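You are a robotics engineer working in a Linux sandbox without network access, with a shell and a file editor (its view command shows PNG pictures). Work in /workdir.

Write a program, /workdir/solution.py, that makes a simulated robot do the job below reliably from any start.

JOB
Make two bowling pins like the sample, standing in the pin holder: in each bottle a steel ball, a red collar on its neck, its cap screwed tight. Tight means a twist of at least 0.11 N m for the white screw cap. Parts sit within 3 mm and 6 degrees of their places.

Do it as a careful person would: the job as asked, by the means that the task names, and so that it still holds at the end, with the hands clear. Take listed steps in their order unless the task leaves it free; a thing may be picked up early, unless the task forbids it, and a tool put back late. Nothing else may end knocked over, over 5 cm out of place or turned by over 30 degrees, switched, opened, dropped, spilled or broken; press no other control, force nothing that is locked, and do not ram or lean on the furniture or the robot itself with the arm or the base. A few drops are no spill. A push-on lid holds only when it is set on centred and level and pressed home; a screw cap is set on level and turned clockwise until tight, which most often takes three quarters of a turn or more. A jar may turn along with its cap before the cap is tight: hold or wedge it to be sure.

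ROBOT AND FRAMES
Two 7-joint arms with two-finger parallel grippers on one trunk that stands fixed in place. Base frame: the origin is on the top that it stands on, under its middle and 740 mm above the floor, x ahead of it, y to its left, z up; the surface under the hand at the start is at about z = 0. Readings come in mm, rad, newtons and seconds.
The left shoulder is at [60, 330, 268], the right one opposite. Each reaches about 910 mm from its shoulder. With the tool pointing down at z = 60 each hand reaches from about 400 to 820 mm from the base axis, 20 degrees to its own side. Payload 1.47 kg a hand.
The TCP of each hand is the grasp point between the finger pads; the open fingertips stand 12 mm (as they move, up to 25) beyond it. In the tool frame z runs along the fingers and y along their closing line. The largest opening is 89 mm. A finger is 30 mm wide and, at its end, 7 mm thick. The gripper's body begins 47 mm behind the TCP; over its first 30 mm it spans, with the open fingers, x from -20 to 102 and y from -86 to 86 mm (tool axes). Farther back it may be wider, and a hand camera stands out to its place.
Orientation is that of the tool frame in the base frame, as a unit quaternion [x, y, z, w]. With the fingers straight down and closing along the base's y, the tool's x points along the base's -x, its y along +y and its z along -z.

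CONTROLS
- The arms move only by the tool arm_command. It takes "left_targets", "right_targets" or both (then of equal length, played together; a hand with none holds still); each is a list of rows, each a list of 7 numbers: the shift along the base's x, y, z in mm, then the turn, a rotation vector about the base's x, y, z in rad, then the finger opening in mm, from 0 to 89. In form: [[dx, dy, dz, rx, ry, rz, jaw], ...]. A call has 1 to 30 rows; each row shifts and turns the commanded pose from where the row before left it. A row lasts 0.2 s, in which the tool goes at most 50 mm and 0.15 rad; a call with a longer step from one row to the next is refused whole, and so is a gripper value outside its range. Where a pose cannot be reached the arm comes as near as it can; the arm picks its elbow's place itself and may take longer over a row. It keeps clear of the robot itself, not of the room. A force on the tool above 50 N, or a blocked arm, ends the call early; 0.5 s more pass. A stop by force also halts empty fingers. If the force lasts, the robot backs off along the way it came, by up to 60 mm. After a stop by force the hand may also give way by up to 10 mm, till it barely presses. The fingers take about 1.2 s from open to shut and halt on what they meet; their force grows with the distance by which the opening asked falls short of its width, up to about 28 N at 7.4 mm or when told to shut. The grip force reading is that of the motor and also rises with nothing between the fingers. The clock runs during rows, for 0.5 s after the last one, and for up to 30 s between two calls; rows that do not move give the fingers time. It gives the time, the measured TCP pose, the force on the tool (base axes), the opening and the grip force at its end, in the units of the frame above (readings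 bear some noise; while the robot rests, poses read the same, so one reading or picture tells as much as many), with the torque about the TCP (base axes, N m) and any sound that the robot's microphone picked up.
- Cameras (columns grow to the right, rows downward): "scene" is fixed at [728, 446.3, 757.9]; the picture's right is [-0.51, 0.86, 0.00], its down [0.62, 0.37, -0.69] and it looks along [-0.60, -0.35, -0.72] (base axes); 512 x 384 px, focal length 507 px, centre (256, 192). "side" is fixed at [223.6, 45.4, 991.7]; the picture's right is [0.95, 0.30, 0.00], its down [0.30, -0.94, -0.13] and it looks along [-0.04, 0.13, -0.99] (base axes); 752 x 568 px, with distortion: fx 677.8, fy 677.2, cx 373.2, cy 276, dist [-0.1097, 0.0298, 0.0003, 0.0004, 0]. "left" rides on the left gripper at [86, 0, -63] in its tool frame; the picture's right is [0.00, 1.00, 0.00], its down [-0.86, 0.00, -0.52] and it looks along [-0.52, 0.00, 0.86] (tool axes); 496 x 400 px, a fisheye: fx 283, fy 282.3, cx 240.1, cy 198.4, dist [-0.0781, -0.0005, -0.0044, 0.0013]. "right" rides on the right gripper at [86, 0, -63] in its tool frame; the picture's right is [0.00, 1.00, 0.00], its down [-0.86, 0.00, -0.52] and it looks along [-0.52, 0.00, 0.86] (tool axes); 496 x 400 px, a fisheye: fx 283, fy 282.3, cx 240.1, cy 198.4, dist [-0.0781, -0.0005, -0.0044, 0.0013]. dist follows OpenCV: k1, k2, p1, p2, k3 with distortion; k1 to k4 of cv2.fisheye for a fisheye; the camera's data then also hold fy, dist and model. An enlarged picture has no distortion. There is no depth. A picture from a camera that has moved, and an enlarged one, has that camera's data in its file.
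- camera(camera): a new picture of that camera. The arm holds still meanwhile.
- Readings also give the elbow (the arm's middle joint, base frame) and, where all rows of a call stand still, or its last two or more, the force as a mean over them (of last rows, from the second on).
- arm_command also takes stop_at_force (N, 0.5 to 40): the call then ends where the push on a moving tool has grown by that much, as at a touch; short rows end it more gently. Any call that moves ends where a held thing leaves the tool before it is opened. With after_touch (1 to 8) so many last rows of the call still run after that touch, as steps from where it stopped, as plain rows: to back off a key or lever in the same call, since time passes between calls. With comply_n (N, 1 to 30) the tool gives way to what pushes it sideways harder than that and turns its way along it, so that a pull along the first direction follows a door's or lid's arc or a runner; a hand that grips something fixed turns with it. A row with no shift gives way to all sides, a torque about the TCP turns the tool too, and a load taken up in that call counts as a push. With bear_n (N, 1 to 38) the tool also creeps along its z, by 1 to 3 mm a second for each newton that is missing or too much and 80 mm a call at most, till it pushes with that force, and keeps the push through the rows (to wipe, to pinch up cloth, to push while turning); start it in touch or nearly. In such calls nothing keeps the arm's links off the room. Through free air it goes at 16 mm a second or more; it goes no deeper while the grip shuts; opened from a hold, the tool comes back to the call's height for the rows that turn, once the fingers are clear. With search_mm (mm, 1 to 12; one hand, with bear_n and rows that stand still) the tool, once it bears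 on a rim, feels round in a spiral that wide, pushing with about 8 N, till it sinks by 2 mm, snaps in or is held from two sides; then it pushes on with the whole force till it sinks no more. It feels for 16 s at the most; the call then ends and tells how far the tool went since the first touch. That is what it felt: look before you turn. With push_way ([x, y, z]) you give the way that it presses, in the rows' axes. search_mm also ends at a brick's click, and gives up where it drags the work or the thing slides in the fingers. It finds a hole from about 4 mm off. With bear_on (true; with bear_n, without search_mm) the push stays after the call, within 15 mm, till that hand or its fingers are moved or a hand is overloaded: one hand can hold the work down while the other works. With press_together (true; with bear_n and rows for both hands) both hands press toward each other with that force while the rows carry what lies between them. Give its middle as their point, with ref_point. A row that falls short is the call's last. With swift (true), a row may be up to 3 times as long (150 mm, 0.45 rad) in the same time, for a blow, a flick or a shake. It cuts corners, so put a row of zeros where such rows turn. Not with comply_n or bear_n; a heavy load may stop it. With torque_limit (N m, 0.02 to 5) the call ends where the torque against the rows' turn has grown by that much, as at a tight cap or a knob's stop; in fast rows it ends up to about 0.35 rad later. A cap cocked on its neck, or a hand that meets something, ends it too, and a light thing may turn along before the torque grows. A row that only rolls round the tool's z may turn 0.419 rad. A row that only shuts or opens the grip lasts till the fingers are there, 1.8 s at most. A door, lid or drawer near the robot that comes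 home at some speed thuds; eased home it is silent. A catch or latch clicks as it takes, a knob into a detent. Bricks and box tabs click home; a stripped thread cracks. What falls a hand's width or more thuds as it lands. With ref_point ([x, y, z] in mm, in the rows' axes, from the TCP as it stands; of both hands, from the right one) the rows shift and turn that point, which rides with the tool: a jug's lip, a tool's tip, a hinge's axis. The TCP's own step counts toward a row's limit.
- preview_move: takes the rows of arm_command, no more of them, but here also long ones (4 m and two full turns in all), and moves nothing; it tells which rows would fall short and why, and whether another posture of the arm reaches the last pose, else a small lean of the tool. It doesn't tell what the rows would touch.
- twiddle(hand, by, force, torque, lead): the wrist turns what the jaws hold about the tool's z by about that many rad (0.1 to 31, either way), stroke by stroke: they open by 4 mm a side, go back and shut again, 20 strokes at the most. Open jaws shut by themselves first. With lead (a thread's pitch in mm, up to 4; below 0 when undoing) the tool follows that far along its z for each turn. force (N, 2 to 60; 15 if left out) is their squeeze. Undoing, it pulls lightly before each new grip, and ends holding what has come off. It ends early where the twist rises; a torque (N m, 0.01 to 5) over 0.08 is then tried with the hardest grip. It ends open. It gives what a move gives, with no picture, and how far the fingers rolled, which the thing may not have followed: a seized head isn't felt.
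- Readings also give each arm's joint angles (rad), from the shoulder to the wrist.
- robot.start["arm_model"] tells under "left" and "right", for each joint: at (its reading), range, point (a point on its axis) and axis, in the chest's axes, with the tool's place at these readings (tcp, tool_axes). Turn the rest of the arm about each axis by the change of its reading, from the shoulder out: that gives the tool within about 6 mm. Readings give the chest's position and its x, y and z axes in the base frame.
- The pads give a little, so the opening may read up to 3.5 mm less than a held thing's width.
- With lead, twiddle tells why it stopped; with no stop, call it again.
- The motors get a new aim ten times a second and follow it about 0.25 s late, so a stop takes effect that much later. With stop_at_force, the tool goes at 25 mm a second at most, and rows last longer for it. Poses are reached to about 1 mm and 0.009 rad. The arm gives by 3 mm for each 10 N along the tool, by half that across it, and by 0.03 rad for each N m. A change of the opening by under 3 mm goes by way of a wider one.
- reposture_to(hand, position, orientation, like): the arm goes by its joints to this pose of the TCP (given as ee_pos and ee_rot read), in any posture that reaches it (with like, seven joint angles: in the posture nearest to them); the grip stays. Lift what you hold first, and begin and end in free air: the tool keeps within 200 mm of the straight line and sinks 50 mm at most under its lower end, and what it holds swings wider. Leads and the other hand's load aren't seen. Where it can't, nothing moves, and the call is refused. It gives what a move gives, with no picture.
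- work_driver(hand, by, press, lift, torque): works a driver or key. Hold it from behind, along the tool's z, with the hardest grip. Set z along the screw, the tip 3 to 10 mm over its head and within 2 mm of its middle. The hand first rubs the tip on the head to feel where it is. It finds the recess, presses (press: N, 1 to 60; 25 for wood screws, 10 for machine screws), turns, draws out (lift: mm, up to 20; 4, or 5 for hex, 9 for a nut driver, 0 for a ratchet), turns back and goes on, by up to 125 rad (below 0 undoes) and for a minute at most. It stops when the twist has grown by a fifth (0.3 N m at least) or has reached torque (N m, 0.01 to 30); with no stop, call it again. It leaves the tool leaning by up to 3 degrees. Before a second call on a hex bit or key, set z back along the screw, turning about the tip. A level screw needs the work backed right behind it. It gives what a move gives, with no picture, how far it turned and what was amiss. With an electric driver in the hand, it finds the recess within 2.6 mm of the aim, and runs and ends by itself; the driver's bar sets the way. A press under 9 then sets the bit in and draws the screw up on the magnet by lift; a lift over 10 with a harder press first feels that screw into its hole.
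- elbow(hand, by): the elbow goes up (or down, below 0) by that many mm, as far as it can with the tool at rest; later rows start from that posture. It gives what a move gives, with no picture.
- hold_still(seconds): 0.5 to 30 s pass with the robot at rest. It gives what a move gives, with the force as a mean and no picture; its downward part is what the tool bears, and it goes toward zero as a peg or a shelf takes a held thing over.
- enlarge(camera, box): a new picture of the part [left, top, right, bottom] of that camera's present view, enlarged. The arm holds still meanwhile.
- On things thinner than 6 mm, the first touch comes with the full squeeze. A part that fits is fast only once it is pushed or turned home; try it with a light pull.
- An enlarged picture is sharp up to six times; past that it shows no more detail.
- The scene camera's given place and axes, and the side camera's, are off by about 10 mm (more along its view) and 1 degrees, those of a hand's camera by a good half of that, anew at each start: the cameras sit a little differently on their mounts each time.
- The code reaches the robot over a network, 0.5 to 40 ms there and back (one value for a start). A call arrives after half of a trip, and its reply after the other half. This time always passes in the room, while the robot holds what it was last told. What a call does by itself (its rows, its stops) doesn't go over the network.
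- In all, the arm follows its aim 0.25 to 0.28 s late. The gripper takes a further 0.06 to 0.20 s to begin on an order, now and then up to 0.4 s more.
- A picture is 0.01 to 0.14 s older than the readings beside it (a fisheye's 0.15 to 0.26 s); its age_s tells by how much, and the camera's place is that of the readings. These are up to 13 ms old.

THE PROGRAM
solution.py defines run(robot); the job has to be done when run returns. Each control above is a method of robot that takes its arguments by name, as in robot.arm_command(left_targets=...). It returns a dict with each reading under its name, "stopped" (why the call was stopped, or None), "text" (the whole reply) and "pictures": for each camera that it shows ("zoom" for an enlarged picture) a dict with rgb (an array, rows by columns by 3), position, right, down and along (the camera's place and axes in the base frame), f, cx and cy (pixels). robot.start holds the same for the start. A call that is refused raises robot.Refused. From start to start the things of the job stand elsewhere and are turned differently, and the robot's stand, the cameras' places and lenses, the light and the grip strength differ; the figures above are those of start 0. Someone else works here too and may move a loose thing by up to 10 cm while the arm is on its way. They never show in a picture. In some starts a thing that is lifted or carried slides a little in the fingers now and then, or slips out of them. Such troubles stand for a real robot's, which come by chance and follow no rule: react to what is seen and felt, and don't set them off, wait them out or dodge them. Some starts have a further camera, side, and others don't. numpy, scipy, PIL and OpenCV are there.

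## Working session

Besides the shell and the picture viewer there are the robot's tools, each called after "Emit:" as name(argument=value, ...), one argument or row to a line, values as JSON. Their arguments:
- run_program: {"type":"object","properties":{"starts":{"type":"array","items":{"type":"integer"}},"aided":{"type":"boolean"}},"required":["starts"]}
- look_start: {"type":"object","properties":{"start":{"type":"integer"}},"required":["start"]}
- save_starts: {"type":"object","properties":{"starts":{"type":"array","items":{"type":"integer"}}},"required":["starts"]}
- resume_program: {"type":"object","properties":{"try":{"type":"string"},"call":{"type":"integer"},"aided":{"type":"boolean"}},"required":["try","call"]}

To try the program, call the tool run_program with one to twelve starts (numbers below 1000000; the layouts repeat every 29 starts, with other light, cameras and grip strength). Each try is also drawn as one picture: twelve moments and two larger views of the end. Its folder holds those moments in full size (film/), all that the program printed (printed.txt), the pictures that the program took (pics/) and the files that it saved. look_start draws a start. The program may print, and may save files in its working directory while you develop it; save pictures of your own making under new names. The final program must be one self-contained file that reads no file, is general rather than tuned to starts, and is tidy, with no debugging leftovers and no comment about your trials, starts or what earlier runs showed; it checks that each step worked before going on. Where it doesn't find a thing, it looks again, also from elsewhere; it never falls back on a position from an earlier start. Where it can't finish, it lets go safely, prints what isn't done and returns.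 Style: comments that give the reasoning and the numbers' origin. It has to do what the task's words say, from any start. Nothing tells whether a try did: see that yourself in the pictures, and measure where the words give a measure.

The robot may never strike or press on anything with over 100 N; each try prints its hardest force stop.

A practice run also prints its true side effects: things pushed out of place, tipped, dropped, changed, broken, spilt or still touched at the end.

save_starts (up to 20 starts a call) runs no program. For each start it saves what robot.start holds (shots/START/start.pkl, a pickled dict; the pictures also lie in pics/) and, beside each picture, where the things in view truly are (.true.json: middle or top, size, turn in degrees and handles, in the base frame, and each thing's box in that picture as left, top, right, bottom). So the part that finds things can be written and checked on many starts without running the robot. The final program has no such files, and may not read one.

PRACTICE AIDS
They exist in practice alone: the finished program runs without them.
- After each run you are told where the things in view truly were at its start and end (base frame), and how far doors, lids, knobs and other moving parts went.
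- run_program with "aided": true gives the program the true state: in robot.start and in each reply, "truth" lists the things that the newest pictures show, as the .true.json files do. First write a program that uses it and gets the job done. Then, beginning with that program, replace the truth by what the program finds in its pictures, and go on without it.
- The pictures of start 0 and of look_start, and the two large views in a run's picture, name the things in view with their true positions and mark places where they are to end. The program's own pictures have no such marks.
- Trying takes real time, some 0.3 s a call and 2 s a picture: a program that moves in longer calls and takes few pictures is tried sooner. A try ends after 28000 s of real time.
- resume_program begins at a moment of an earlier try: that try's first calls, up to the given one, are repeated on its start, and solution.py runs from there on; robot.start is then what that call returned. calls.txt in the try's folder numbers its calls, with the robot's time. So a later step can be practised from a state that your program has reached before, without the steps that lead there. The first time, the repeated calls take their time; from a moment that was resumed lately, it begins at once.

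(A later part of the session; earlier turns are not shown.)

```bash
cd /workdir && ls && wc -l src/*.py && cat src/g_job.py
```

```text
__pycache__
build.py
calib.pkl
dev.py
devpatch.py
diag2.py
diag3.py
diag_head.py
domes.pkl
dry.py
dryall.sh
ds.py
dv.py
ed.py
exp1.py
expo.py
fake.py
k0.py
kin.py
lg.sh
lib.py
map.pkl
mont.py
pics
pr.sh
pv.py
rs.py
runs
shim.py
shots
show.py
solution.py
solution_050.py
solution_053.py
src
src_053
start0
sv.py
svc.pkl
sw.py
swc
swc_old
t1.py
t10.py
t11.py
t12.py
t13.py
t14.py
t15.py
t16.py
t17.py
t18.py
t19.py
t2.py
t20.py
t21.py
t22.py
t23.py
t24.py
t25.py
t26.py
t27.py
t28.py
t29.py
t3.py
t30.py
t31.py
t32.py
t33.py
t34.py
t35.py
t36.py
t37.py
t38.py
t39.py
t4.py
t40.py
t41.py
t42.py
t43.py
t44.py
t45.py
t46.py
t47.py
t48.py
t49.py
t5.py
t50.py
t51.py
t52.py
t53.py
t54.py
t55.py
t56.py
t57.py
t58.py
t59.py
t6.py
t60.py
t61.py
t62.py
t63.py
t64.py
t65.py
t66.py
t67.py
t68.py
t69.py
t7.py
t70.py
t71.py
t72.py
t73.py
t74.py
t75.py
t76.py
t8.py
t9.py
tr.py
tw.py
v
vz.py
   53 src/a_head.py
  306 src/b_arm.py
  261 src/c_camera.py
  383 src/d_find.py
  177 src/e_rig.py
  259 src/f_plan.py
  434 src/g_job.py
 1873 total
# ---------------------------------------------------------------- the job

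# Where each hand looks from: the TCP's place, its yaw and its lean (degrees). Together they show
# all the table within reach from several sides, also round the robot's foot and the post.
SURVEY = {
    'right': [((230, -20, 290), 0, 0), ((290, 40, 300), 80, -15), ((330, 120, 280), 180, 10),
              ((250, 150, 290), -90, -15), ((430, 20, 290), 180, -15)],
    'left': [((320, 250, 290), 0, -15), ((310, 380, 290), 60, 0), ((340, 470, 280), 180, 10),
             ((260, 520, 290), -90, -15), ((430, 270, 290), 180, -15)]}
LOOK_GAP = 32.0  # a held part is aimed from this far above its place, so that the camera sees both
# N m. The task asks for 0.11; the mean of three readings scatters by 0.01, and weak pads slip at about 0.2.
TIGHT = 0.15
ASKEW = 6.5  # a part that has missed its place is 11 mm too high or more; heights show up to 3 mm off
NEARBY = np.vstack([np.zeros(3), circle(5, 0, count=6), circle(10, 0, count=10)])  # a fit finds its way from 3 mm off
SLANTS = np.vstack([np.zeros(3), circle(0.35, 0, count=6)[:, [1, 0, 2]] * [0.6, 1, 0]])  # and from 0.15 rad off
ATTEMPTS = 14


class Job:
    def __init__(self, robot):
        self.table = Table()
        self.rig = Rig(robot, self.table)
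        self.failed = []  # the tool poses of grips that did not get their part up
        self.way_back = None  # a plan for putting the held part back where it was taken

    def survey(self, vary):
        """Look the table over with both hand cameras. A later round varies the views' places and turns."""
        rig, views = self.rig, []
        self.table.known = False
        for side, stations in SURVEY.items():
            hand = side if side in rig.seeing else OTHER[side]
            rig.park(OTHER[hand])
            space = rig.space(hand, rig.width(hand))
            poses = [(place + vary * np.array([25.0, 40, 0]), tool_down(*np.radians([yaw + 25 * vary, lean])))
                     for place, yaw, lean in stations]
            goals = [q[0] for _, q in filter(None, (best_posture(space, [pose]) for pose in poses))]
            while goals:
                rig.travel(hand, goals.pop(int(np.argmin([abs(q - rig.joints(hand)).max() for q in goals]))))
                views.append(rig.look(hand))
        self.table.update(views)

    def look_closely(self, hand, part):
        """Measure a loose part again from close by. A ball mirrors the table along its rim, so
        less of its outline shows, and it takes an enlarged picture to place it."""
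        if self.table.measure([self.rig.look(hand)], part, (6, 4, 3, 2)) < (0.25 if part.kind == 'ball' else 0.45):
            raise Setback(f'the {part.kind} is no longer where it was seen')
        if part.kind == 'ball':
            view = self.rig.look(hand, part.solids()[0])
            part.pos = (best_fit(view, [Part('ball', part.pos)], freedom([3, 3, 0], [0, 0, 0])) or part).pos

    def take(self, plan):
        """Go to a loose part and lift it. Gives False where the robot will not make that grip."""
        rig, part, hand, grip = self.rig, plan.part, plan.hand, plan.grip
        self.failed.append(grip.on(part))
        rig.park(OTHER[hand])
        rig.grip(hand, grip.opening)
        rig.travel(hand, plan.posture)
        if hand in rig.seeing:
            self.look_closely(hand, part)
        pos, axes = grip.on(part)
        if not rig.reaches(hand, pos - axes[:, 2]):
            return False
        rig.move(hand, pos - (50 if part.kind != 'bottle' else 70) * axes[:, 2], axes)
        if not rig.feel(hand, pos - axes[:, 2], axes, TOUCH):
            raise Setback(f'the fingers met something on their way to the {part.kind}')
        rig.align(hand, pos, 0.9, 1.3)
        held = grip.holding(part.kind)
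        held.pos += (pos - rig.pose(hand)[0]) @ axes * [1, 0, 1]
        self.clasp(hand, part.kind)
        rig.held[hand], self.way_back = held, (0.0, [plan.posture], part.pos)
        self.table.loose.remove(part)
        rig.feel(hand, pos + LIFT * UP, None, 15)
        self.failed.pop()
        rig.move(hand, pos - APPROACH * axes[:, 2])
        return True

    def clasp(self, hand, kind):
        """Shut the fingers on a part; its width tells that they have it. The pads give by up to 3.5 mm."""
        self.rig.grip(hand, 0)
        if not -4.5 < self.rig.width(hand) - 2 * RADIUS[kind] < 2:
            raise Setback(f'the {hand} hand did not get hold of the {kind}')

    def let_go(self, hand):
        """Open and draw back."""
        rig = self.rig
        rig.held[hand] = None
        rig.grip(hand, rig.width(hand) + RELEASE)
        pos, axes = rig.pose(hand)
        rig.move(hand, pos - 35 * axes[:, 2] + 4 * UP, step=12)
        rig.move(hand, withdrawn(pos, axes))

    def plan_aside(self, hand, held, without=()):
        """The cost and posture for standing a held part on a free spot, and that seat."""
        for spot in self.table.free_spots():
            seat = spot + HALF_HEIGHT[held.kind] * UP
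            plan = plan_setting(self.rig, hand, held, seat + 2 * UP, 60, without)
            if plan:
                return *plan, seat
        return None

    def set_aside(self, hand, planned):
        """Put the held part down on a free spot, or else as it was planned."""
        rig, held = self.rig, self.rig.held[hand]
        _, goals, seat = self.plan_aside(hand, held) or planned
        rig.park(OTHER[hand])
        rig.travel(hand, *goals)
        pos = rig.pose(hand)[0] + seat - rig.load(hand).pos
        rig.feel(hand, pos + 6 * UP, None, TOUCH)
        rig.press(hand, pos[2] - 15)
        self.table.loose.append(Part(held.kind, np.r_[rig.load(hand).pos[:2], seat[2]]))
        self.let_go(hand)

    def first_plan(self, parts, onward):
        """The first of the parts that a hand can take and set down again, and how. In a tight
        corner only a finer search finds a grip."""
        for step, part in itertools.product((18, 6), parts):
            plan = plan_taking(self.rig, part, step, lambda hand, held: onward(hand, held, [part]), self.failed)
            if plan:
                return plan
        return None

    def fetch(self, kind, pin):
        """Take up a part of that kind, with a hand that can bring it to the pin. Where no grip
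        allows that, the part or one of its neighbours is first moved to a free spot."""
        table, unmoved = self.table, list(self.table.loose)
        for _ in range(8):
            parts = [part for part in table.loose if part.kind == kind]
            parts.sort(key=lambda part: -pin.side * table.side(part))
            if not parts:
                raise Setback(f'no {kind} was found')
            plan = self.first_plan(parts, lambda hand, held, without: self.plan_fitting(hand, held, pin, without))
            if plan:
                if self.take(plan):
                    return plan
                continue
            gaps = {other: min(flat_gap(other.pos, part.pos) for part in parts) for other in unmoved}
            neighbours = sorted((other for other in unmoved if gaps[other] < 110), key=gaps.get)
            plan = self.first_plan(neighbours, self.plan_aside)
            if plan is None:
                break
            if self.take(plan):
                unmoved.remove(plan.part)
                self.set_aside(plan.hand, plan.onward)
        raise Setback(f'no hand can get at the {kind}')

    def plan_fitting(self, hand, held, pin, without=()):
        if hand not in self.rig.seeing:
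            return None
        hover = MEETS[held.kind] + LOOK_GAP - HOME[held.kind]
        return plan_setting(self.rig, hand, held, pin.part(held.kind).pos, hover, [pin, *without], aimed=True)

    def locate(self, view, pin, covers=()):
        """Measure where a pin, or its empty hole, stands; parts that may hide it are given. Gives the
        height at which it shows: the cameras' places are only known to about 2 mm along their view."""
        table = self.table
        old = table.holder if pin.done == 0 else pin.part('bottle')
        behind = [part for other in table.pins for part in other.parts() if other is not pin or part.kind != 'bottle']
        behind += [*covers] + [table.holder] * (pin.done > 0)
        new = best_fit(view, [type(old)(old.kind, old.pos + shift, old.axes, behind) for shift in NEARBY],
                       freedom([4, 4, 3], [0, 0, 0.02]))
        if new is None:
            raise Setback(f'the {old.kind} is no longer where it was seen')
        if pin.done == 0:
            table.slabs[1] = Slab(new.kind, new.pos * [1, 1, 0], new.axes)
        pin.place = table.hole(pin) if pin.done == 0 else new.pos * [1, 1, 0]
        return new.pos[2]

    def aim(self, hand, pin):
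        """Measure the held part and its place in one picture, so that the camera's errors cancel.
        The pads mostly centre a part between them to a degree or so; along them it may have slid or tipped."""
        rig = self.rig
        part, (pos, axes) = rig.load(hand), rig.pose(hand)
        level = MEETS[part.kind] - HALF_HEIGHT[part.kind]
        round_place = [circle(26, z, pin.place) for z in (level, max(level - 35, 24))]
        view = rig.look(hand, np.vstack(part.solids() + round_place))
        slants = np.zeros((1, 3)) if part.kind == 'ball' else SLANTS
        guesses = [Part(part.kind, part.pos + axes @ slide, turn @ part.axes)
                   for turn in Rotation.from_rotvec(slants @ axes.T).as_matrix() for slide in NEARBY[:, [0, 2, 1]]]
        seen = best_fit(view, guesses, freedom([3, 0.5, 3], [0, 0, 0] if part.kind == 'ball' else [0.02, 0.1, 0], axes))
        if seen:
            rig.held[hand] = Part(part.kind, (seen.pos - pos) @ axes, axes.T @ seen.axes)
        self.locate(view, pin, [rig.load(hand)])

    def hook(self, hand, pin, axes):
        """A collar or cap fits its neck to under a millimetre, finer than the arm moves. So it is
        tipped, its low edge dipped beside the neck and drawn against it, and only then set level.
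        The bottle gives by that millimetre or two, and so centres itself in the bore."""
        rig, held, aslant = self.rig, self.rig.held[hand], tipped(axes)
        low = unit(aslant @ held.axis * [1, 1, 0])
        edge = held.pos + BORE * low @ axes - HALF_HEIGHT[held.kind] * held.axis
        rim = pin.place + (HOME['bottle'] + HALF_HEIGHT['bottle']) * UP + NECK_RADIUS * low
        rig.move(hand, rim + 3.5 * low + 7 * UP - aslant @ edge, aslant, step=15)
        rig.align(hand, rim + 3.5 * low + 3 * UP - aslant @ edge, 0.7)
        way = (3.5, 3, aslant), (-1.2, 3, aslant), (-1.2, 3.5, axes), (BORE - NECK_RADIUS, 6, axes)
        for out, depth, turned in way:
            rig.feel(hand, rim + out * low - depth * UP - turned @ edge, turned, TOUCH)

    def lower(self, hand, pin):
        """Bring the held part to its place; the height at which it bears tells whether it got there.
        A ball is held just clear of the mouth: fingers that open on the rim drag the light
        bottle aslant, and a ball that lands in it then can flip it out of its hole."""
        rig = self.rig
        held, axes = rig.held[hand], rig.pose(hand)[1]
        axes = upright(held, np.arctan2(-axes[0, 1], axes[1, 1]))
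        meets, home = (pin.place + setting_origin(held, axes) + height[held.kind] * UP for height in (MEETS, HOME))
        if held.kind in HOOKED:
            self.hook(hand, pin, axes)
        else:
            over = home if held.kind == 'ball' else meets + 5 * UP
            rig.move(hand, meets + 20 * UP, axes, step=15)
            rig.feel(hand, over + 3 * UP, axes, TOUCH)
            rig.align(hand, over, 0.7, 1.0)
        if held.kind != 'ball':
            rig.press(hand, home[2] + 0.7)
        return rig.pose(hand)[0][2] < home[2] + 3

    def fit_in(self, hand, pin, planned):
        """Aim the held part at its place, lower it and let go. Where it sticks, it is lifted and aimed anew."""
        rig = self.rig
        plan = self.plan_fitting(hand, rig.held[hand], pin) or planned
        rig.travel(hand, *np.roll(plan[1], -pin.setbacks, axis=0))  # after a setback, from another side
        above = rig.pose(hand)
        for _ in range(5):
            self.aim(hand, pin)
            if self.lower(hand, pin):
                return self.let_go(hand)
            rig.feel(hand, np.r_[rig.pose(hand)[0][:2], above[0][2]], None, 15)
            rig.move(hand, *above)
        raise Setback(f'the {rig.held[hand].kind} would not go into its place')

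    def inspect(self, view, pin, kind):
        """Find what was put on a pin; gives that part as it sits, or None."""
        behind = {'bottle': [self.table.holder], 'collar': pin.parts(), 'cap': []}[kind]
        heights = [HOME[kind]] + [TIGHT_CAP_HEIGHT] * (kind == 'cap') + [*np.linspace(HOME[kind], MEETS[kind], 4)[1:]]
        part = best_fit(view, [Part(kind, pin.place + height * UP, behind=behind) for height in heights],
                        freedom([1, 1, 4], [0.05, 0.05, 0]))
        # The edges of a bare neck can pass for a collar's, and a collar's for a cap's; the colour tells.
        red = part and view.sample(view.shade('red'), part.world(circle(15.5, 5))).mean() > 0.3
        return part if red == (kind == 'collar') else None

    def holds_ball(self, pin):
        """Look straight down the bottle's neck. The floor is evenly dull, its light varying by
        a third; a ball shines more than twice as brightly as the shadow round it."""
        hand, posture = plan_looking(self.rig, pin.place, -0.4, 265)
        self.rig.park(OTHER[hand])
        self.rig.travel(hand, posture)
        view = self.rig.look(hand, circle(14, 124, pin.place))
        self.locate(view, pin)
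        inside = np.vstack([circle(radius, 124, pin.place) for radius in np.arange(1, 7.6, 0.25)])
        dark, bright = np.percentile(view.sample(view.shade('light'), inside), [4, 85])
        return bright > 1.7 * dark

    def is_home(self, pin, kind, hand=None):
        """Check a step by sight. A part that sits askew counts as a loose one, to be taken up again."""
        if kind == 'ball':
            return self.holds_ball(pin)
        if hand is None:
            hand, posture = plan_looking(self.rig, pin.place, 0, 265)
            self.rig.park(OTHER[hand])
            self.rig.travel(hand, posture)
        part = self.inspect(self.rig.look(hand, pin.outline(20 if kind == 'bottle' else 85)), pin, kind)
        if part and part.pos[2] < HOME[kind] + ASKEW:
            return flat_gap(part.pos, pin.place) < 5
        self.table.loose += [part] if part else []
        return False

    def twist(self, hand, pin):
        """The torque with which a hand turns a cap clockwise: the mean of what both wrists
        feel about the pin's axis."""
        rig = self.rig
        felt = {h: rig.last[h + '_ft_torque'][2] + np.cross(rig.pose(h)[0] - pin.place, rig.force(h))[2] / 1000
                for h in HANDS}
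        return (felt[hand] - felt[OTHER[hand]]) / 2

    def turn(self, hand, pin, angle, step, **options):
        """Turn the tool clockwise about the pin's axis; gives the angle that it really turned by."""
        rig = self.rig
        (pos, axes), count = rig.pose(hand), int(np.ceil(angle / step))
        rig.rows(hand, [[0, 0, 0, 0, 0, -angle / count]] * count + [np.zeros(6)],
                 ref_point=[*map(float, (pin.place - pos)[:2]), 0.0], **options)
        return -Rotation.from_matrix(rig.pose(hand)[1] @ axes.T).as_rotvec()[2]

    def screw(self, plan, pin):
        """Turn the cap clockwise, stroke by stroke, till it is tight."""
        rig, hand, (last, first), turned = self.rig, plan.hand, plan.yaws, 0.0
        while turned < 14:  # the thread takes a turn and a half, and draws the cap down 3.3 mm a turn
            pos, axes = cap_grip(pin.place + max(TIGHT_CAP_HEIGHT, HOME['cap'] - turned / 2) * UP, first)
            rig.grip(hand, CAP_OPENING)
            rig.move(hand, pos, axes)
            rig.align(hand, pos, 0.9)
            self.clasp(hand, 'cap')
            left, twists = first - last, []
            while left > 0.3:
                made = self.turn(hand, pin, left - 0.2, 0.14, torque_limit=0.1, bear_n=BEARING, push_way=[0, 0, -1])
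                # A stop by torque lets the wrists spring back. So the cap is then turned on in
                # small plain steps, after which the twist stands and can be read.
                seated = bool(rig.last['stopped'])
                while seated and made < left:
                    made += max(0.03, self.turn(hand, pin, 0.045, 0.03))
                    twists.append(self.twist(hand, pin))
                    if sum(twists[-3:]) > 3 * TIGHT:
                        return
                    seated = twists[-1] > 0.05
                left, turned = left - max(made, 0.2), turned + max(made, 0.2)
        raise Setback('the cap did not get tight')

    def visit_cap(self, plan, pin):
        """Come down on a held pin's cap, screw it tight and go up again."""
        rig, hand, yaw = self.rig, plan.hand, np.mean(plan.yaws)
        rig.grip(hand, CAP_OPENING)
        rig.travel(hand, plan.above)
        if hand in rig.seeing:
            cap = self.inspect(rig.look(hand, pin.outline(85)), pin, 'cap')
            if cap is None:
                raise Setback('the cap is no longer on the bottle')
            pin.place = cap.pos * [1, 1, 0]
        if not rig.feel(hand, *cap_grip(pin.part('cap').pos, yaw), TOUCH):
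            raise Setback('the fingers met something on their way to the cap')
        self.screw(plan, pin)
        rig.grip(hand, CAP_OPENING)
        rig.move(hand, *cap_grip(pin.part('cap').pos, yaw))
        rig.move(hand, *cap_grip(pin.part('cap').pos, yaw, OVER_CAP), step=15)

    def hold(self, plan, pin):
        """Take a pin's bottle from the side."""
        rig, hand, (pos, axes), planned = self.rig, OTHER[plan.hand], plan.hold, pin.place
        rig.park(plan.hand)
        rig.grip(hand, HOLD_OPENING)
        rig.travel(hand, plan.beside)
        self.locate(rig.look(hand, pin.outline(60)), pin)
        pos = pos + pin.place - planned
        rig.move(hand, pos - 50 * axes[:, 2], axes)
        if not rig.feel(hand, pos, axes, TOUCH):
            raise Setback('the fingers met something on their way to the bottle')
        rig.align(hand, pos, 0.5)
        self.clasp(hand, 'bottle')

    def tighten(self, pin):
        """One hand holds the bottle from the side while the other screws its cap down."""
        rig, plan = self.rig, plan_screwing(self.rig, pin)
        if plan is None:
            raise Setback('the hands cannot both get at the pin')
        self.hold(plan, pin)
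        hand = OTHER[plan.hand]
        (pos, axes), place = rig.pose(hand), pin.place
        for shift in plan.carry:
            rig.feel(hand, pos + shift, axes, 15)
        pin.place = place + (rig.pose(hand)[0] - pos) * [1, 1, 0]
        try:
            self.visit_cap(plan, pin)
        finally:  # tight or not, a pin that was lifted out goes back into its hole
            self.retreat(plan.hand)
            if plan.carry:
                for shift in plan.carry[-2::-1]:
                    rig.feel(hand, pos + shift, axes, 15)
                rig.align(hand, pos + 17 * UP, 0.7)
                rig.press(hand, pos[2] + 0.7)
                pin.place = place
        rig.grip(hand, HOLD_OPENING)
        rig.move(hand, pos - 50 * axes[:, 2], step=15)
        rig.move(hand, withdrawn(pos, axes))
        # A cocked cap gets tight too, but stays up. Its height is taken against the bottle's, from the side.
        view = rig.look(hand, pin.outline(60))
        error, cap = self.locate(view, pin) - HOME['bottle'], self.inspect(view, pin, 'cap')
        if cap is None or error > ASKEW or cap.pos[2] - error > (TIGHT_CAP_HEIGHT + HOME['cap']) / 2:
            raise Setback('the pin is not right down in its hole, or its cap not right down on it')

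    def advance(self, pin):
        """Do a pin's next step."""
        if pin.done == len(STEPS):
            self.tighten(pin)
        else:
            kind = STEPS[pin.done]
            # A part that is missing after a setback may have ended in its place all the same.
            if not (pin.setbacks and self.table.lacks(kind) and self.is_home(pin, kind)):
                plan = self.fetch(kind, pin)
                self.fit_in(plan.hand, pin, plan.onward)
                if not self.is_home(pin, kind, plan.hand):
                    raise Setback(f'the {kind} does not sit in its place')
        pin.done, pin.setbacks = pin.done + 1, 0

    def retreat(self, hand):
        """Get a hand away from the table. What it carries is first put down on a free spot."""
        rig = self.rig
        pos, axes = rig.pose(hand)
        if rig.held[hand]:
            if pos[2] < 170:
                rig.feel(hand, pos + 50 * UP, None, 15)
            self.set_aside(hand, self.way_back)
        elif pos[2] < 170:
            if rig.jaw[hand] == 0:
                rig.grip(hand, min(OPEN, rig.width(hand) + RELEASE))
            rig.feel(hand, pos - 60 * axes[:, 2], None, 15)
        rig.park(hand)

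    def clear_away(self):
        for hand in sorted(HANDS, key=lambda hand: -self.rig.pose(hand)[0][2]):
            self.retreat(hand)

    def unfinished(self):
        return [pin for pin in self.table.pins if pin.done <= len(STEPS)]

    def work(self, attempt):
        """Survey the table and do all that is left, both pins step by step."""
        if attempt:
            self.clear_away()
        self.survey((attempt + 1) % 3 - 1)
        while pins := [pin for pin in self.unfinished() if pin.setbacks < 4]:
            pin = min(pins, key=lambda pin: pin.done)
            try:
                self.advance(pin)
            except Setback:
                pin.setbacks += 1
                raise


def persist(robot, action, times):
    """Call action(attempt) till it goes through."""
    for attempt in range(times):
        try:
            return action(attempt)
        except (Setback, robot.Refused) as setback:
            print('Setback:', setback)


def run(robot):
    job = Job(robot)
    persist(robot, job.work, ATTEMPTS)
    persist(robot, lambda attempt: job.clear_away(), 4)
    for pin in job.unfinished():
        left = [f'put the {kind} in' for kind in STEPS[pin.done:]] + ['tighten the cap']
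        print('Not done for one pin:', ', '.join(left))
    if not job.unfinished():
        print('Both pins are made.')
```

```bash
cd /workdir && cat src/a_head.py src/e_rig.py src/f_plan.py
```

```text
"""Make two bowling pins: bottle into the holder, ball in, collar on, cap screwed tight.

The hand cameras survey the table and are calibrated from those same pictures. Each part
is measured again from close by just before it is taken, and once more in the fingers.
The holder does not grip a bottle, so one hand holds it while the other tightens the cap.
Lengths are in mm, angles in rad, and all places are in the base frame.
"""
import heapq
import itertools
import time
from dataclasses import dataclass

import cv2
import numpy as np
from scipy import ndimage
from scipy.linalg import block_diag
from scipy.spatial.distance import cdist
from scipy.spatial.transform import Rotation

HANDS = ('left', 'right')
OTHER = {'left': 'right', 'right': 'left'}
UP = np.array([0.0, 0.0, 1.0])


class Setback(Exception):
    """A step did not work; the job looks at the table again and tries anew."""


def unit(v):
    return v / (np.linalg.norm(v, axis=-1, keepdims=True) + 1e-12)


def flat_gap(a, b):
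    """Horizontal distance between two places."""
    return float(np.hypot(a[0] - b[0], a[1] - b[1]))


def rot_z(a):
    c, s, o = np.cos(a), np.sin(a), np.zeros(np.shape(a))
    return np.stack([c, -s, o, s, c, o, o, o, o + 1], -1).reshape(np.shape(a) + (3, 3))


def rot_y(a):
    c, s, o = np.cos(a), np.sin(a), np.zeros(np.shape(a))
    return np.stack([c, o, s, o, o + 1, o, -s, o, c], -1).reshape(np.shape(a) + (3, 3))


def tool_down(yaw, lean=0.0):
    """Tool axes with a level closing line. The camera faces along yaw; a positive lean
    swings the fingers from straight down toward that direction."""
    return rot_z(yaw) @ rot_y(np.pi - lean)


# ---------------------------------------------------------------- the robot

OPEN = 89.0
TOUCH, BEARING = 6.0, 4.0  # N: well above the force readings' noise of 0.5 N, and moves nothing much
# The first six joints of an idle arm: out of the other's way and clear of the walls. The left
# foot stands right by the work, so that shoulder's bulge is turned away from it.
PARKED = {'left': [-2.7, 0.05, 2.0, 1.9, 0, 1.25], 'right': [-0.15, -0.4, 0, 2.14, 0, 1.4]}


class Rig:
    """The two arms and their cameras."""

    def __init__(self, robot, table):
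        self.robot, self.table, self.last = robot, table, robot.start
        self.jaw = {hand: min(OPEN, self.width(hand)) for hand in HANDS}
        self.held = dict.fromkeys(HANDS)  # the part in each hand, with its pose in the tool frame
        self.lens = {hand: Lens() for hand in HANDS}
        self.refused = {hand: [] for hand in HANDS}  # legs that the robot would not make
        # A hand whose camera shows nothing but glare only passes parts over and turns the caps.
        self.seeing = [hand for hand in HANDS if np.median(robot.start['pictures'][hand]['rgb']) < 240]

    def call(self, name, **arguments):
        reply = getattr(self.robot, name)(**arguments)
        if 'left_ee_pos' in reply:
            self.last = reply
        for hand, part in self.held.items():
            if part and self.width(hand) < 2 * RADIUS[part.kind] - 7:
                self.held[hand] = None
                raise Setback(f'the {part.kind} slipped out of the {hand} hand')
        return reply

    def pose(self, hand):
        return np.array(self.last[hand + '_ee_pos']), Rotation.from_quat(self.last[hand + '_ee_rot']).as_matrix()

    def load(self, hand):
        """The held part, in the base frame."""
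        (pos, axes), held = self.pose(hand), self.held[hand]
        return Part(held.kind, pos + axes @ held.pos, axes @ held.axes)

    def joints(self, hand):
        return np.array(self.last[hand + '_joint angles'])

    def width(self, hand):
        return self.last[hand + '_gripper_width']

    def force(self, hand):
        """The force on the tool; after rows that stood still it comes as a mean."""
        return np.array(self.last.get(hand + '_mean force', self.last[hand + '_force']))

    def spheres(self, hand, q=None, opening=None, pad=22):
        """The whole arm with its gripper, as it stands or in a given posture. The links
        are padded by the margin at which the robot itself halts the other arm; round the
        column, KEEP_OUT sees to that."""
        centres, radii = arm_spheres(hand, self.joints(hand) if q is None else q)
        pos, axes = self.pose(hand) if q is None else tool_pose(hand, q)
        tool = gripper_spheres(self.width(hand) if opening is None else opening)
        column = (LINK_OF == 0) & (centres[0, :, 2] < 200)
        return np.vstack([np.c_[centres[0], radii + np.where(column, pad / 3, pad)],
                          np.c_[tool[:, :3] @ axes.T + pos, tool[:, 3]]])

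    def space(self, hand, opening, held=None, without=(), other=None):
        """The room round an arm; unless its spheres are given, the other arm is parked."""
        tool = gripper_spheres(opening)
        if held:
            tool = np.vstack([tool, np.c_[held.world(SPHERES[held.kind][:, :3]), SPHERES[held.kind][:, 3]]])
        if other is None:
            other = self.spheres(OTHER[hand], self.parked(OTHER[hand]))
        return Space(hand, tool, self.table.blocks(without), np.vstack([other, self.table.domes]), self.table.walls())

    def hop(self, hand, goal, halvings=1):
        """One checked leg. The robot refuses wide swings, so those are tried in halves."""
        start, (pos, axes) = self.joints(hand), tool_pose(hand, goal)
        try:
            reply = self.call('reposture_to', hand=hand, position=pos.tolist(), like=goal.tolist(),
                              orientation=Rotation.from_matrix(axes).as_quat().tolist())
        except self.robot.Refused:
            self.refused[hand].append((start, goal))
            return halvings and self.hop(hand, (start + goal) / 2, halvings - 1) and self.hop(hand, goal, halvings - 1)
        if reply['stopped']:
            raise Setback(f'the {hand} arm was stopped on its way: {reply["stopped"]}')
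        return True

    def travel(self, hand, *goals):
        """Go by the joints, along a checked route, to the first of the postures that there is a way to."""
        for goal in goals:
            for _ in range(4):
                space = self.space(hand, self.width(hand), self.held[hand], other=self.spheres(OTHER[hand]))
                route = plan_route(space, self.joints(hand), goal, self.refused[hand])
                if route is None:
                    break
                if all(self.hop(hand, q) for q in route):
                    return
        raise Setback(f'no free way for the {hand} arm')

    def parked(self, hand):
        return np.r_[PARKED[hand], np.clip(self.joints(hand)[6], -2.6, 2.6)]

    def park(self, hand):
        if abs(self.parked(hand) - self.joints(hand)).max() > 0.22:
            self.travel(hand, self.parked(hand))

    def rows(self, hand, steps, **options):
        """Play steps (shift and turn) with the opening as it was last asked."""
        rows = [[*map(float, step), float(self.jaw[hand])] for step in steps]
        return self.call('arm_command', **{hand + '_targets': rows}, **options)

    def grip(self, hand, opening):
        self.jaw[hand] = opening
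        self.rows(hand, np.zeros((1, 6)))

    def line(self, hand, pos, axes, step):
        start, start_axes = self.pose(hand)
        turn = np.zeros(3) if axes is None else Rotation.from_matrix(axes @ start_axes.T).as_rotvec()
        count = int(min(28, max(np.linalg.norm(pos - start) / step, np.linalg.norm(turn) / 0.12) + 1))
        return [np.r_[pos - start, turn] / count] * count + [np.zeros(6)]

    def move(self, hand, pos, axes=None, step=30.0):
        """A straight move through free air. A wide turn may end some millimetres off, and is then made good."""
        for _ in range(2):
            stopped = self.rows(hand, self.line(hand, pos, axes, step))['stopped']
            if stopped:
                raise Setback(f'the {hand} hand was stopped: {stopped}')
            if np.linalg.norm(self.pose(hand)[0] - pos) < 6:
                return
        raise Setback(f'the {hand} hand cannot reach that far')

    def reaches(self, hand, pos):
        """Whether the robot itself would let the tool go straight to that place."""
        rows = [[*map(float, pos - self.pose(hand)[0]), 0, 0, 0, self.jaw[hand]]]
        return f'{hand} hand would fall short' not in self.call('preview_move', **{hand + '_targets': rows})

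    def feel(self, hand, pos, axes, force):
        """A slow straight move that ends at a touch; tells whether it got there."""
        stopped = self.rows(hand, self.line(hand, pos, axes, 4.5), stop_at_force=force)['stopped']
        return np.linalg.norm(self.pose(hand)[0] - pos) < (4 if stopped else 7)

    def align(self, hand, pos, within, in_height=2.0):
        """Moves end up to two millimetres off. The readings are exact, but the joints
        go in steps of nearly a millimetre, so there is no gain in trying for long, nor against a touch."""
        for _ in range(5):
            error = pos - self.pose(hand)[0]
            if np.linalg.norm(error / [within, within, in_height]) < 1 or np.linalg.norm(self.force(hand)) > BEARING:
                return
            self.rows(hand, [np.r_[0.7 * error, 0, 0, 0], np.zeros(6)])

    def press(self, hand, down_to):
        """Creep straight down till the tool is at that height or bears on something. A part that
        sticks on a chamfer is pushed toward its place, so the hand follows a sideways force."""
        for _ in range(8):
            before = self.pose(hand)[0][2]
            self.rows(hand, np.zeros((8, 6)), bear_n=BEARING, push_way=[0, 0, -1])
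            height, aside = self.pose(hand)[0][2], self.force(hand) * [1, 1, 0]
            if height > down_to + 2 and np.linalg.norm(aside) > 1:
                self.rows(hand, [np.r_[1.2 * unit(aside), 0, 0, 0], np.zeros(6)])
            elif not down_to < height < before - 1:
                return

    def view(self, hand, picture):
        robot = np.vstack([POST] + [self.spheres(h, pad=0) for h in HANDS])
        return View(picture, self.lens[hand], robot, self.pose(hand)[1])

    def look(self, hand, at=None):
        """A picture from a hand at rest; with `at`, enlarged to just hold those points."""
        time.sleep(0.3)  # a picture is up to 0.26 s old
        if at is None:
            return self.view(hand, self.call('camera', camera=hand)['pictures'][hand])
        (pos, axes), wide = self.pose(hand), self.robot.start['pictures'][hand]
        start_axes = Rotation.from_quat(self.robot.start[hand + '_ee_rot']).as_matrix()
        pixels = View(wide, self.lens[hand], None, start_axes).project(
            (at - pos) @ axes @ start_axes.T + self.robot.start[hand + '_ee_pos'])
        size = np.array(np.shape(wide['rgb'])[1::-1])
        half = min(np.ptp(pixels, axis=0).max() / 2 + 14, size.min() / 2)
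        middle = np.clip((pixels.min(0) + pixels.max(0)) / 2, half, size - half)
        box = [int(v) for v in np.r_[middle - half, middle + half]]
        return self.view(hand, self.call('enlarge', camera=hand, box=box)['pictures']['zoom'])


# ---------------------------------------------------------------- grips

APPROACH = 85.0  # how far back along the fingers a part is looked at before it is taken
LIFT = 14.0  # how far it is raised straight up before the hand draws back again
# The fingertips' height above a part's underside. Low parts need all of the pads that they can get.
TIP_CLEARANCE = {'cap': 4.0, 'collar': 1.0, 'ball': 1.0}
RELEASE = 14.0  # how much wider than a part the fingers open to let go
HOOKED = ('collar', 'cap')  # the parts that go over the neck
BOTTLE_GRIP = 6.0  # above its middle: still on the straight wall, and well over the holder


@dataclass
class Grip:
    """A way to hold a part: the tool's pose in the part's frame, and the opening to come in with."""
    pos: np.ndarray
    axes: np.ndarray
    lean: float
    opening: float
    cost: float

    def on(self, part):
        return part.world(self.pos), part.axes @ self.axes

    def holding(self, kind):
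        return Part(kind, -self.pos @ self.axes, self.axes.T)


def grip_point(kind, lean, lift=0.0):
    """Where the part's middle lies in the tool frame. Low parts are taken with the fingertips
    just off the table, or `lift` higher; the more the tool leans, the nearer to their low corner."""
    up, sine, side = tool_down(0, lean)[2], abs(np.sin(lean)), np.sign(lean)
    if kind == 'bottle':
        return np.array([0, 0, 12 + lift]) - BOTTLE_GRIP * up
    tip, height = fingertip(2 * RADIUS[kind]), HALF_HEIGHT[kind] - TIP_CLEARANCE[kind] - lift
    if kind == 'ball':  # it shoots out unless its middle is well on the pads: equally far from both edges
        inset = height / (np.cos(lean) + sine)
        return np.array([side * (FINGER_HALF_WIDTH - inset), 0, tip - inset])
    inset = min(FINGER_HALF_WIDTH, 2.5 / max(sine, 1e-3))
    return np.array([side * (FINGER_HALF_WIDTH - inset), 0, tip]) + (height - inset * sine) * up


def grips(rig, hand, part, step):
    """For each turn (in steps of so many degrees) and lean of the tool, the best way to set
    the fingers round a part. Cheapest first."""
    width, ways = 2 * RADIUS[part.kind], []
    # To clear a neighbour, the fingers may be set higher (mm: cost) or to one side of the part's middle.
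    lifts = {'bottle': {0: 0, 4: 1}, 'ball': {0: 0, 1.5: 1.5, 3: 5, 4: 8},
             'collar': {0: 0, 1: 0.7, 3: 2, 5: 3.5}, 'cap': {0: 0, 2: 1, 4: 2}}[part.kind]
    asides = {'bottle': [0], 'ball': [0, -5, 5, -9, 9]}.get(part.kind, [0, -6, 6])
    for lean in np.radians([0, -15, -30, -45, 15, 30] + ([-60, -75] if part.tilt > 0.8 else [])):
        for yaw in np.radians(np.arange(0, 360, step)):
            axes = tool_down(yaw, lean)
            world = part.axes @ axes
            # A leaning tool has less of the pads on the part, and sees less if its camera dips.
            cost = 2.5 * abs(world[2, 1]) + (1 + world[2, 2]) * 4 + abs(lean) * (2 if lean > 0 else 0.8)
            if world[2, 2] < -0.68 and abs(world[2, 1]) < 0.4:
                ways += [(len(ways), axes, aside * rot_z(yaw)[:, 0] - axes @ grip_point(part.kind, lean, lift), lean,
                          cost + lifts[lift] + abs(aside) / 8) for lift in lifts for aside in ([0] if lean else asides)]
    family, axes, pos, lean, cost = map(np.array, zip(*ways))
    poses = part.world(pos), part.axes @ axes
    # Shutting fingers may nudge a loose neighbour aside, but must not scrape on anything fixed.
    shuts = rig.space(hand, width, without=rig.table.loose).tool_gaps(*poses) > 0.3
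    found = {}
    for opening, extra in ((width + 20, 0.0), (width + 10, 0.7)):
        space = rig.space(hand, opening, without=[part])
        clear = sum(space.tool_gaps(*poses, wider) > 0.3 for wider in (0, 2, 5, 9))
        for i in np.flatnonzero(shuts & (clear > 0)):
            grip = Grip(pos[i], axes[i], lean[i], opening, cost[i] + extra + (3.0, 1.4, 0.5, 0.0)[clear[i] - 1])
            found[family[i]] = min(found.get(family[i], grip), grip, key=lambda g: g.cost)
    return sorted(found.values(), key=lambda g: g.cost)


@dataclass
class Taking:
    """A part, the hand and grip for it, the posture to come from, and the plan for setting it down."""
    part: Part
    hand: str
    grip: Grip
    posture: np.ndarray
    onward: tuple


def plan_taking(rig, part, step, onward, failed):
    """The cheapest way to take a part. `onward(hand, held)` plans how to set it down again from
    that grip, and gives the cost first, or None. Grips like the `failed` tool poses cost more."""
    options = [(hand, grip) for hand in HANDS if flat_gap(part.pos, SHOULDER[hand]) < 830
               for grip in grips(rig, hand, part, step)]
    for _, grip in options:
        pos, axes = grip.on(part)
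        grip.cost += 3 * sum(flat_gap(pos, old[0]) < 30 and abs(axes - old[1]).max() < 0.5 for old in failed)
    best, later, feasible = (np.inf, None), {}, 0
    for hand, grip in sorted(options, key=lambda option: option[1].cost):
        if grip.cost + 1.0 > best[0] or feasible > 24:
            break
        pos, axes = grip.on(part)
        if later.get((hand, grip.lean), 0) is None:
            continue
        way = [pos - APPROACH * axes[:, 2], pos - APPROACH / 2 * axes[:, 2], pos, pos + LIFT * UP]
        space = rig.space(hand, grip.opening, without=[part])
        found = best_posture(space, [(at, axes) for at in way], rig.joints(hand))
        if found:
            if (hand, grip.lean) not in later:
                later[hand, grip.lean] = onward(hand, grip.holding(part.kind))
            if then := later[hand, grip.lean]:
                feasible += 1
                taking = Taking(part, hand, grip, found[1][0], then)
                best = min(best, (grip.cost + found[0] + then[0], taking), key=lambda pair: pair[0])
    return best[1]


def upright(held, yaw):
    """Tool axes that stand a held part upright, with the camera facing along yaw. A slant across
    the pads is within the error of measurement up to 0.1 rad; beyond that the part is wedged so."""
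    along, across = np.arctan2(-held.axis[0], -held.axis[2]), np.arcsin(held.axis[1]) * (abs(held.axis[1]) > 0.1)
    return tool_down(yaw) @ Rotation.from_euler('XY', [-across, -along]).as_matrix()


def setting_origin(held, axes):
    """Where the TCP is to be, from the seat of a held part's middle. A part may have slid so deep
    between the fingers that it is their tips which meet what it is set on."""
    foot = axes @ held.world([0, 0, -HALF_HEIGHT[held.kind]])
    tips = fingertip(2 * RADIUS[held.kind]) * axes[2, 2] - FINGER_HALF_WIDTH * abs(axes[2, 0])
    return (max(0, foot[2] + 1 - tips) - HALF_HEIGHT[held.kind]) * UP - foot


def tipped(axes):
    """Tool axes at which a collar or cap is hooked over the neck: tipped toward the plumb line, or past it."""
    return axes @ rot_y(-0.33 if axes[2, 0] > 0.1 else 0.33)


def withdrawn(pos, axes):
    """Where the hand goes after letting go: back along its fingers, and a little up."""
    return pos - 60 * axes[:, 2] + 25 * UP


def plan_setting(rig, hand, held, seat, hover, without, aimed=False):
    """The cost, and the best few postures from which to lower a held part by `hover` onto `seat`:
    a free spot, or with `aimed` its place on a pin."""
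    space, found = rig.space(hand, 2 * RADIUS[held.kind] + RELEASE, without=without), []
    for yaw in np.radians(np.arange(0, 360, 30)):
        axes = upright(held, yaw)
        pos = seat + setting_origin(held, axes)
        way = [(pos + hover * UP, axes), (pos, axes), (withdrawn(pos, axes), axes)]
        if aimed and held.kind != 'bottle':  # straight above the neck, the part would hide it from the camera
            ahead, sight = rot_z(yaw)[:, 0], axes @ (held.pos - CAMERA_AT)
            way[0] = way[0][0] + max(0, 34 - 40 * (sight @ ahead) / -sight[2]) * ahead, axes
        if aimed and held.kind in HOOKED:
            way.insert(1, (seat + (MEETS[held.kind] - HOME[held.kind]) * UP - tipped(axes) @ held.pos, tipped(axes)))
        if held.kind != 'bottle' or space.tool_gaps(pos, axes) > 6:  # it may have slid in the fingers
            found.append(best_posture(space, way, rig.joints(hand)))
    found = sorted(filter(None, found), key=lambda pair: pair[0])
    return (found[0][0] + 2 / len(found), [q[0] for _, q in found[:3]]) if found else None  # few ways mean a tight spot


def plan_looking(rig, point, lean, camera_height):
    """The hand and posture that best look at a point: straight down on it, or without a lean aslant."""
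    found = []
    for hand in rig.seeing:
        space = rig.space(hand, rig.width(hand))
        for yaw in np.radians(np.arange(0, 360, 30)):
            axes = tool_down(yaw, lean)
            pos = np.r_[point[:2], camera_height] - axes @ (CAMERA_AT * [bool(lean), 1, 1])
            best = best_posture(space, [(pos, axes)], rig.joints(hand))
            found += [(best[0] + flat_gap(rig.pose(hand)[0], point) / 200, hand, best[1][0])] if best else []
    if not found:
        raise Setback('no hand can look at the pin')
    return min(found, key=lambda way: way[0])[1:]


HOLD_OPENING, CAP_OPENING = 62.0, 43.0
OVER_CAP = 65.0  # from this far above its grip the hand looks at a cap that it is to turn


def plan_holding(space, place, carry):
    """Ways to take a standing bottle from the side, below its shoulder, and to bring it through
    the shifts in `carry`: cost, the postures on the way, and the tool's pose. Cheapest first."""
    holds = []
    for yaw in np.radians(np.arange(0, 360, 15)):
        for lean, height in ((-1.35, 57), (-1.35, 66), (-1.15, 64)):
            axes = tool_down(yaw, lean)
            pos = np.r_[place[:2], height] - 13 * axes[:, 2]
            way = [withdrawn(pos, axes), pos - 50 * axes[:, 2], pos] + [pos + shift for shift in carry]
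            clear = space.tool_gaps(np.array(way[2:]), axes).min() > 8
            found = clear and best_posture(space, [(at, axes) for at in way])
            if found:
                holds.append((*found, (pos, axes)))
                break
    return sorted(holds, key=lambda hold: hold[0])


def cap_grip(cap, yaw, above=0.0):
    axes = tool_down(yaw)
    return cap + above * UP - axes @ grip_point('cap', 0), axes


def sweep(hand, cap, yaw, posture):
    """The yaws, to both sides of the given one, at which the arm reaches a cap, and its postures."""
    found = {yaw: posture}
    for step in (0.2, -0.2):
        at, q = yaw, posture
        while abs(at - yaw) < 3 and (q := nearest_posture(hand, *cap_grip(cap, at + step), q)) is not None:
            at += step
            if q[3] > 0.75 and abs(q[6]) < 2.85:  # short of the straight elbow and the roll's ends
                found[at] = q
    return np.array(sorted(found)), np.array([found[at] for at in sorted(found)])


@dataclass
class Screwing:
    """One hand turns a cap from above, between two yaws, while the other holds the bottle."""
    hand: str
    above: np.ndarray
    yaws: tuple
    beside: np.ndarray
    hold: tuple
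    carry: list


def longest_stroke(space, turning):
    """The indices of the longest row of free postures: 2.8 rad at most, which one call can turn."""
    runs, count = ndimage.label((space.gaps(turning) >= ROW_ROOM + [0, 6, 5]).all(1))
    stroke = np.flatnonzero(runs == 1 + np.argmax(np.bincount(runs)[1:])) if count else []
    return stroke[max(0, len(stroke) // 2 - 7):][:15]


def screwings(rig, pin, hand, carry):
    """The ways in which that hand can turn a pin's cap, with their costs. Long strokes cost least."""
    other, cap = OTHER[hand], pin.part('cap').pos + (carry[-1] if carry else 0)
    space, tops = rig.space(hand, CAP_OPENING, without=[pin]), []
    for yaw in np.radians(np.arange(0, 360, 30)):
        top = best_posture(space, [cap_grip(cap, yaw, OVER_CAP), cap_grip(cap, yaw)])
        tops += [(*top, yaw)] if top else []
    for top_cost, top, yaw in sorted(tops, key=lambda top: top[0])[:2]:
        yaws, turning = sweep(hand, cap, yaw, top[1])
        links = np.vstack([rig.spheres(hand, rig.parked(hand))] + [rig.spheres(hand, q)[:len(LINK_OF)] for q in top])
        holds = plan_holding(rig.space(other, HOLD_OPENING, None, [pin], links), pin.place, carry)
        for hold_cost, hold, pose in holds[:8]:
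            holding = rig.spheres(other, hold[-1], 2 * RADIUS['bottle'])
            stroke = longest_stroke(rig.space(hand, CAP_OPENING, None, [pin], holding), turning)
            if len(stroke) < 5:
                continue
            ends, middle = tuple(yaws[stroke[[0, -1]]]), turning[stroke[len(stroke) // 2]]
            above = nearest_posture(hand, *cap_grip(cap, np.mean(ends), OVER_CAP), middle)
            if above is not None:
                yield top_cost + hold_cost + 60 / len(stroke), Screwing(hand, above, ends, hold[0], pose, carry)


def plan_screwing(rig, pin):
    """How to tighten a pin's cap. Right in front of an arm's foot there is no room for both
    hands; there the holding hand lifts the pin out and brings it before the holder."""
    along, across, _ = rig.table.holder.axes.T
    front = 80 * np.sign(across[0]) * across
    for carry in ([], [22 * UP, 22 * UP + front, front - 100 * pin.side * along]):
        plans = [plan for holding in rig.seeing for plan in screwings(rig, pin, OTHER[holding], carry)]
        if plans:  # after a setback another one is tried
            return sorted(plans, key=lambda plan: plan[0])[3 * pin.setbacks % len(plans)][1]
    return None
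```

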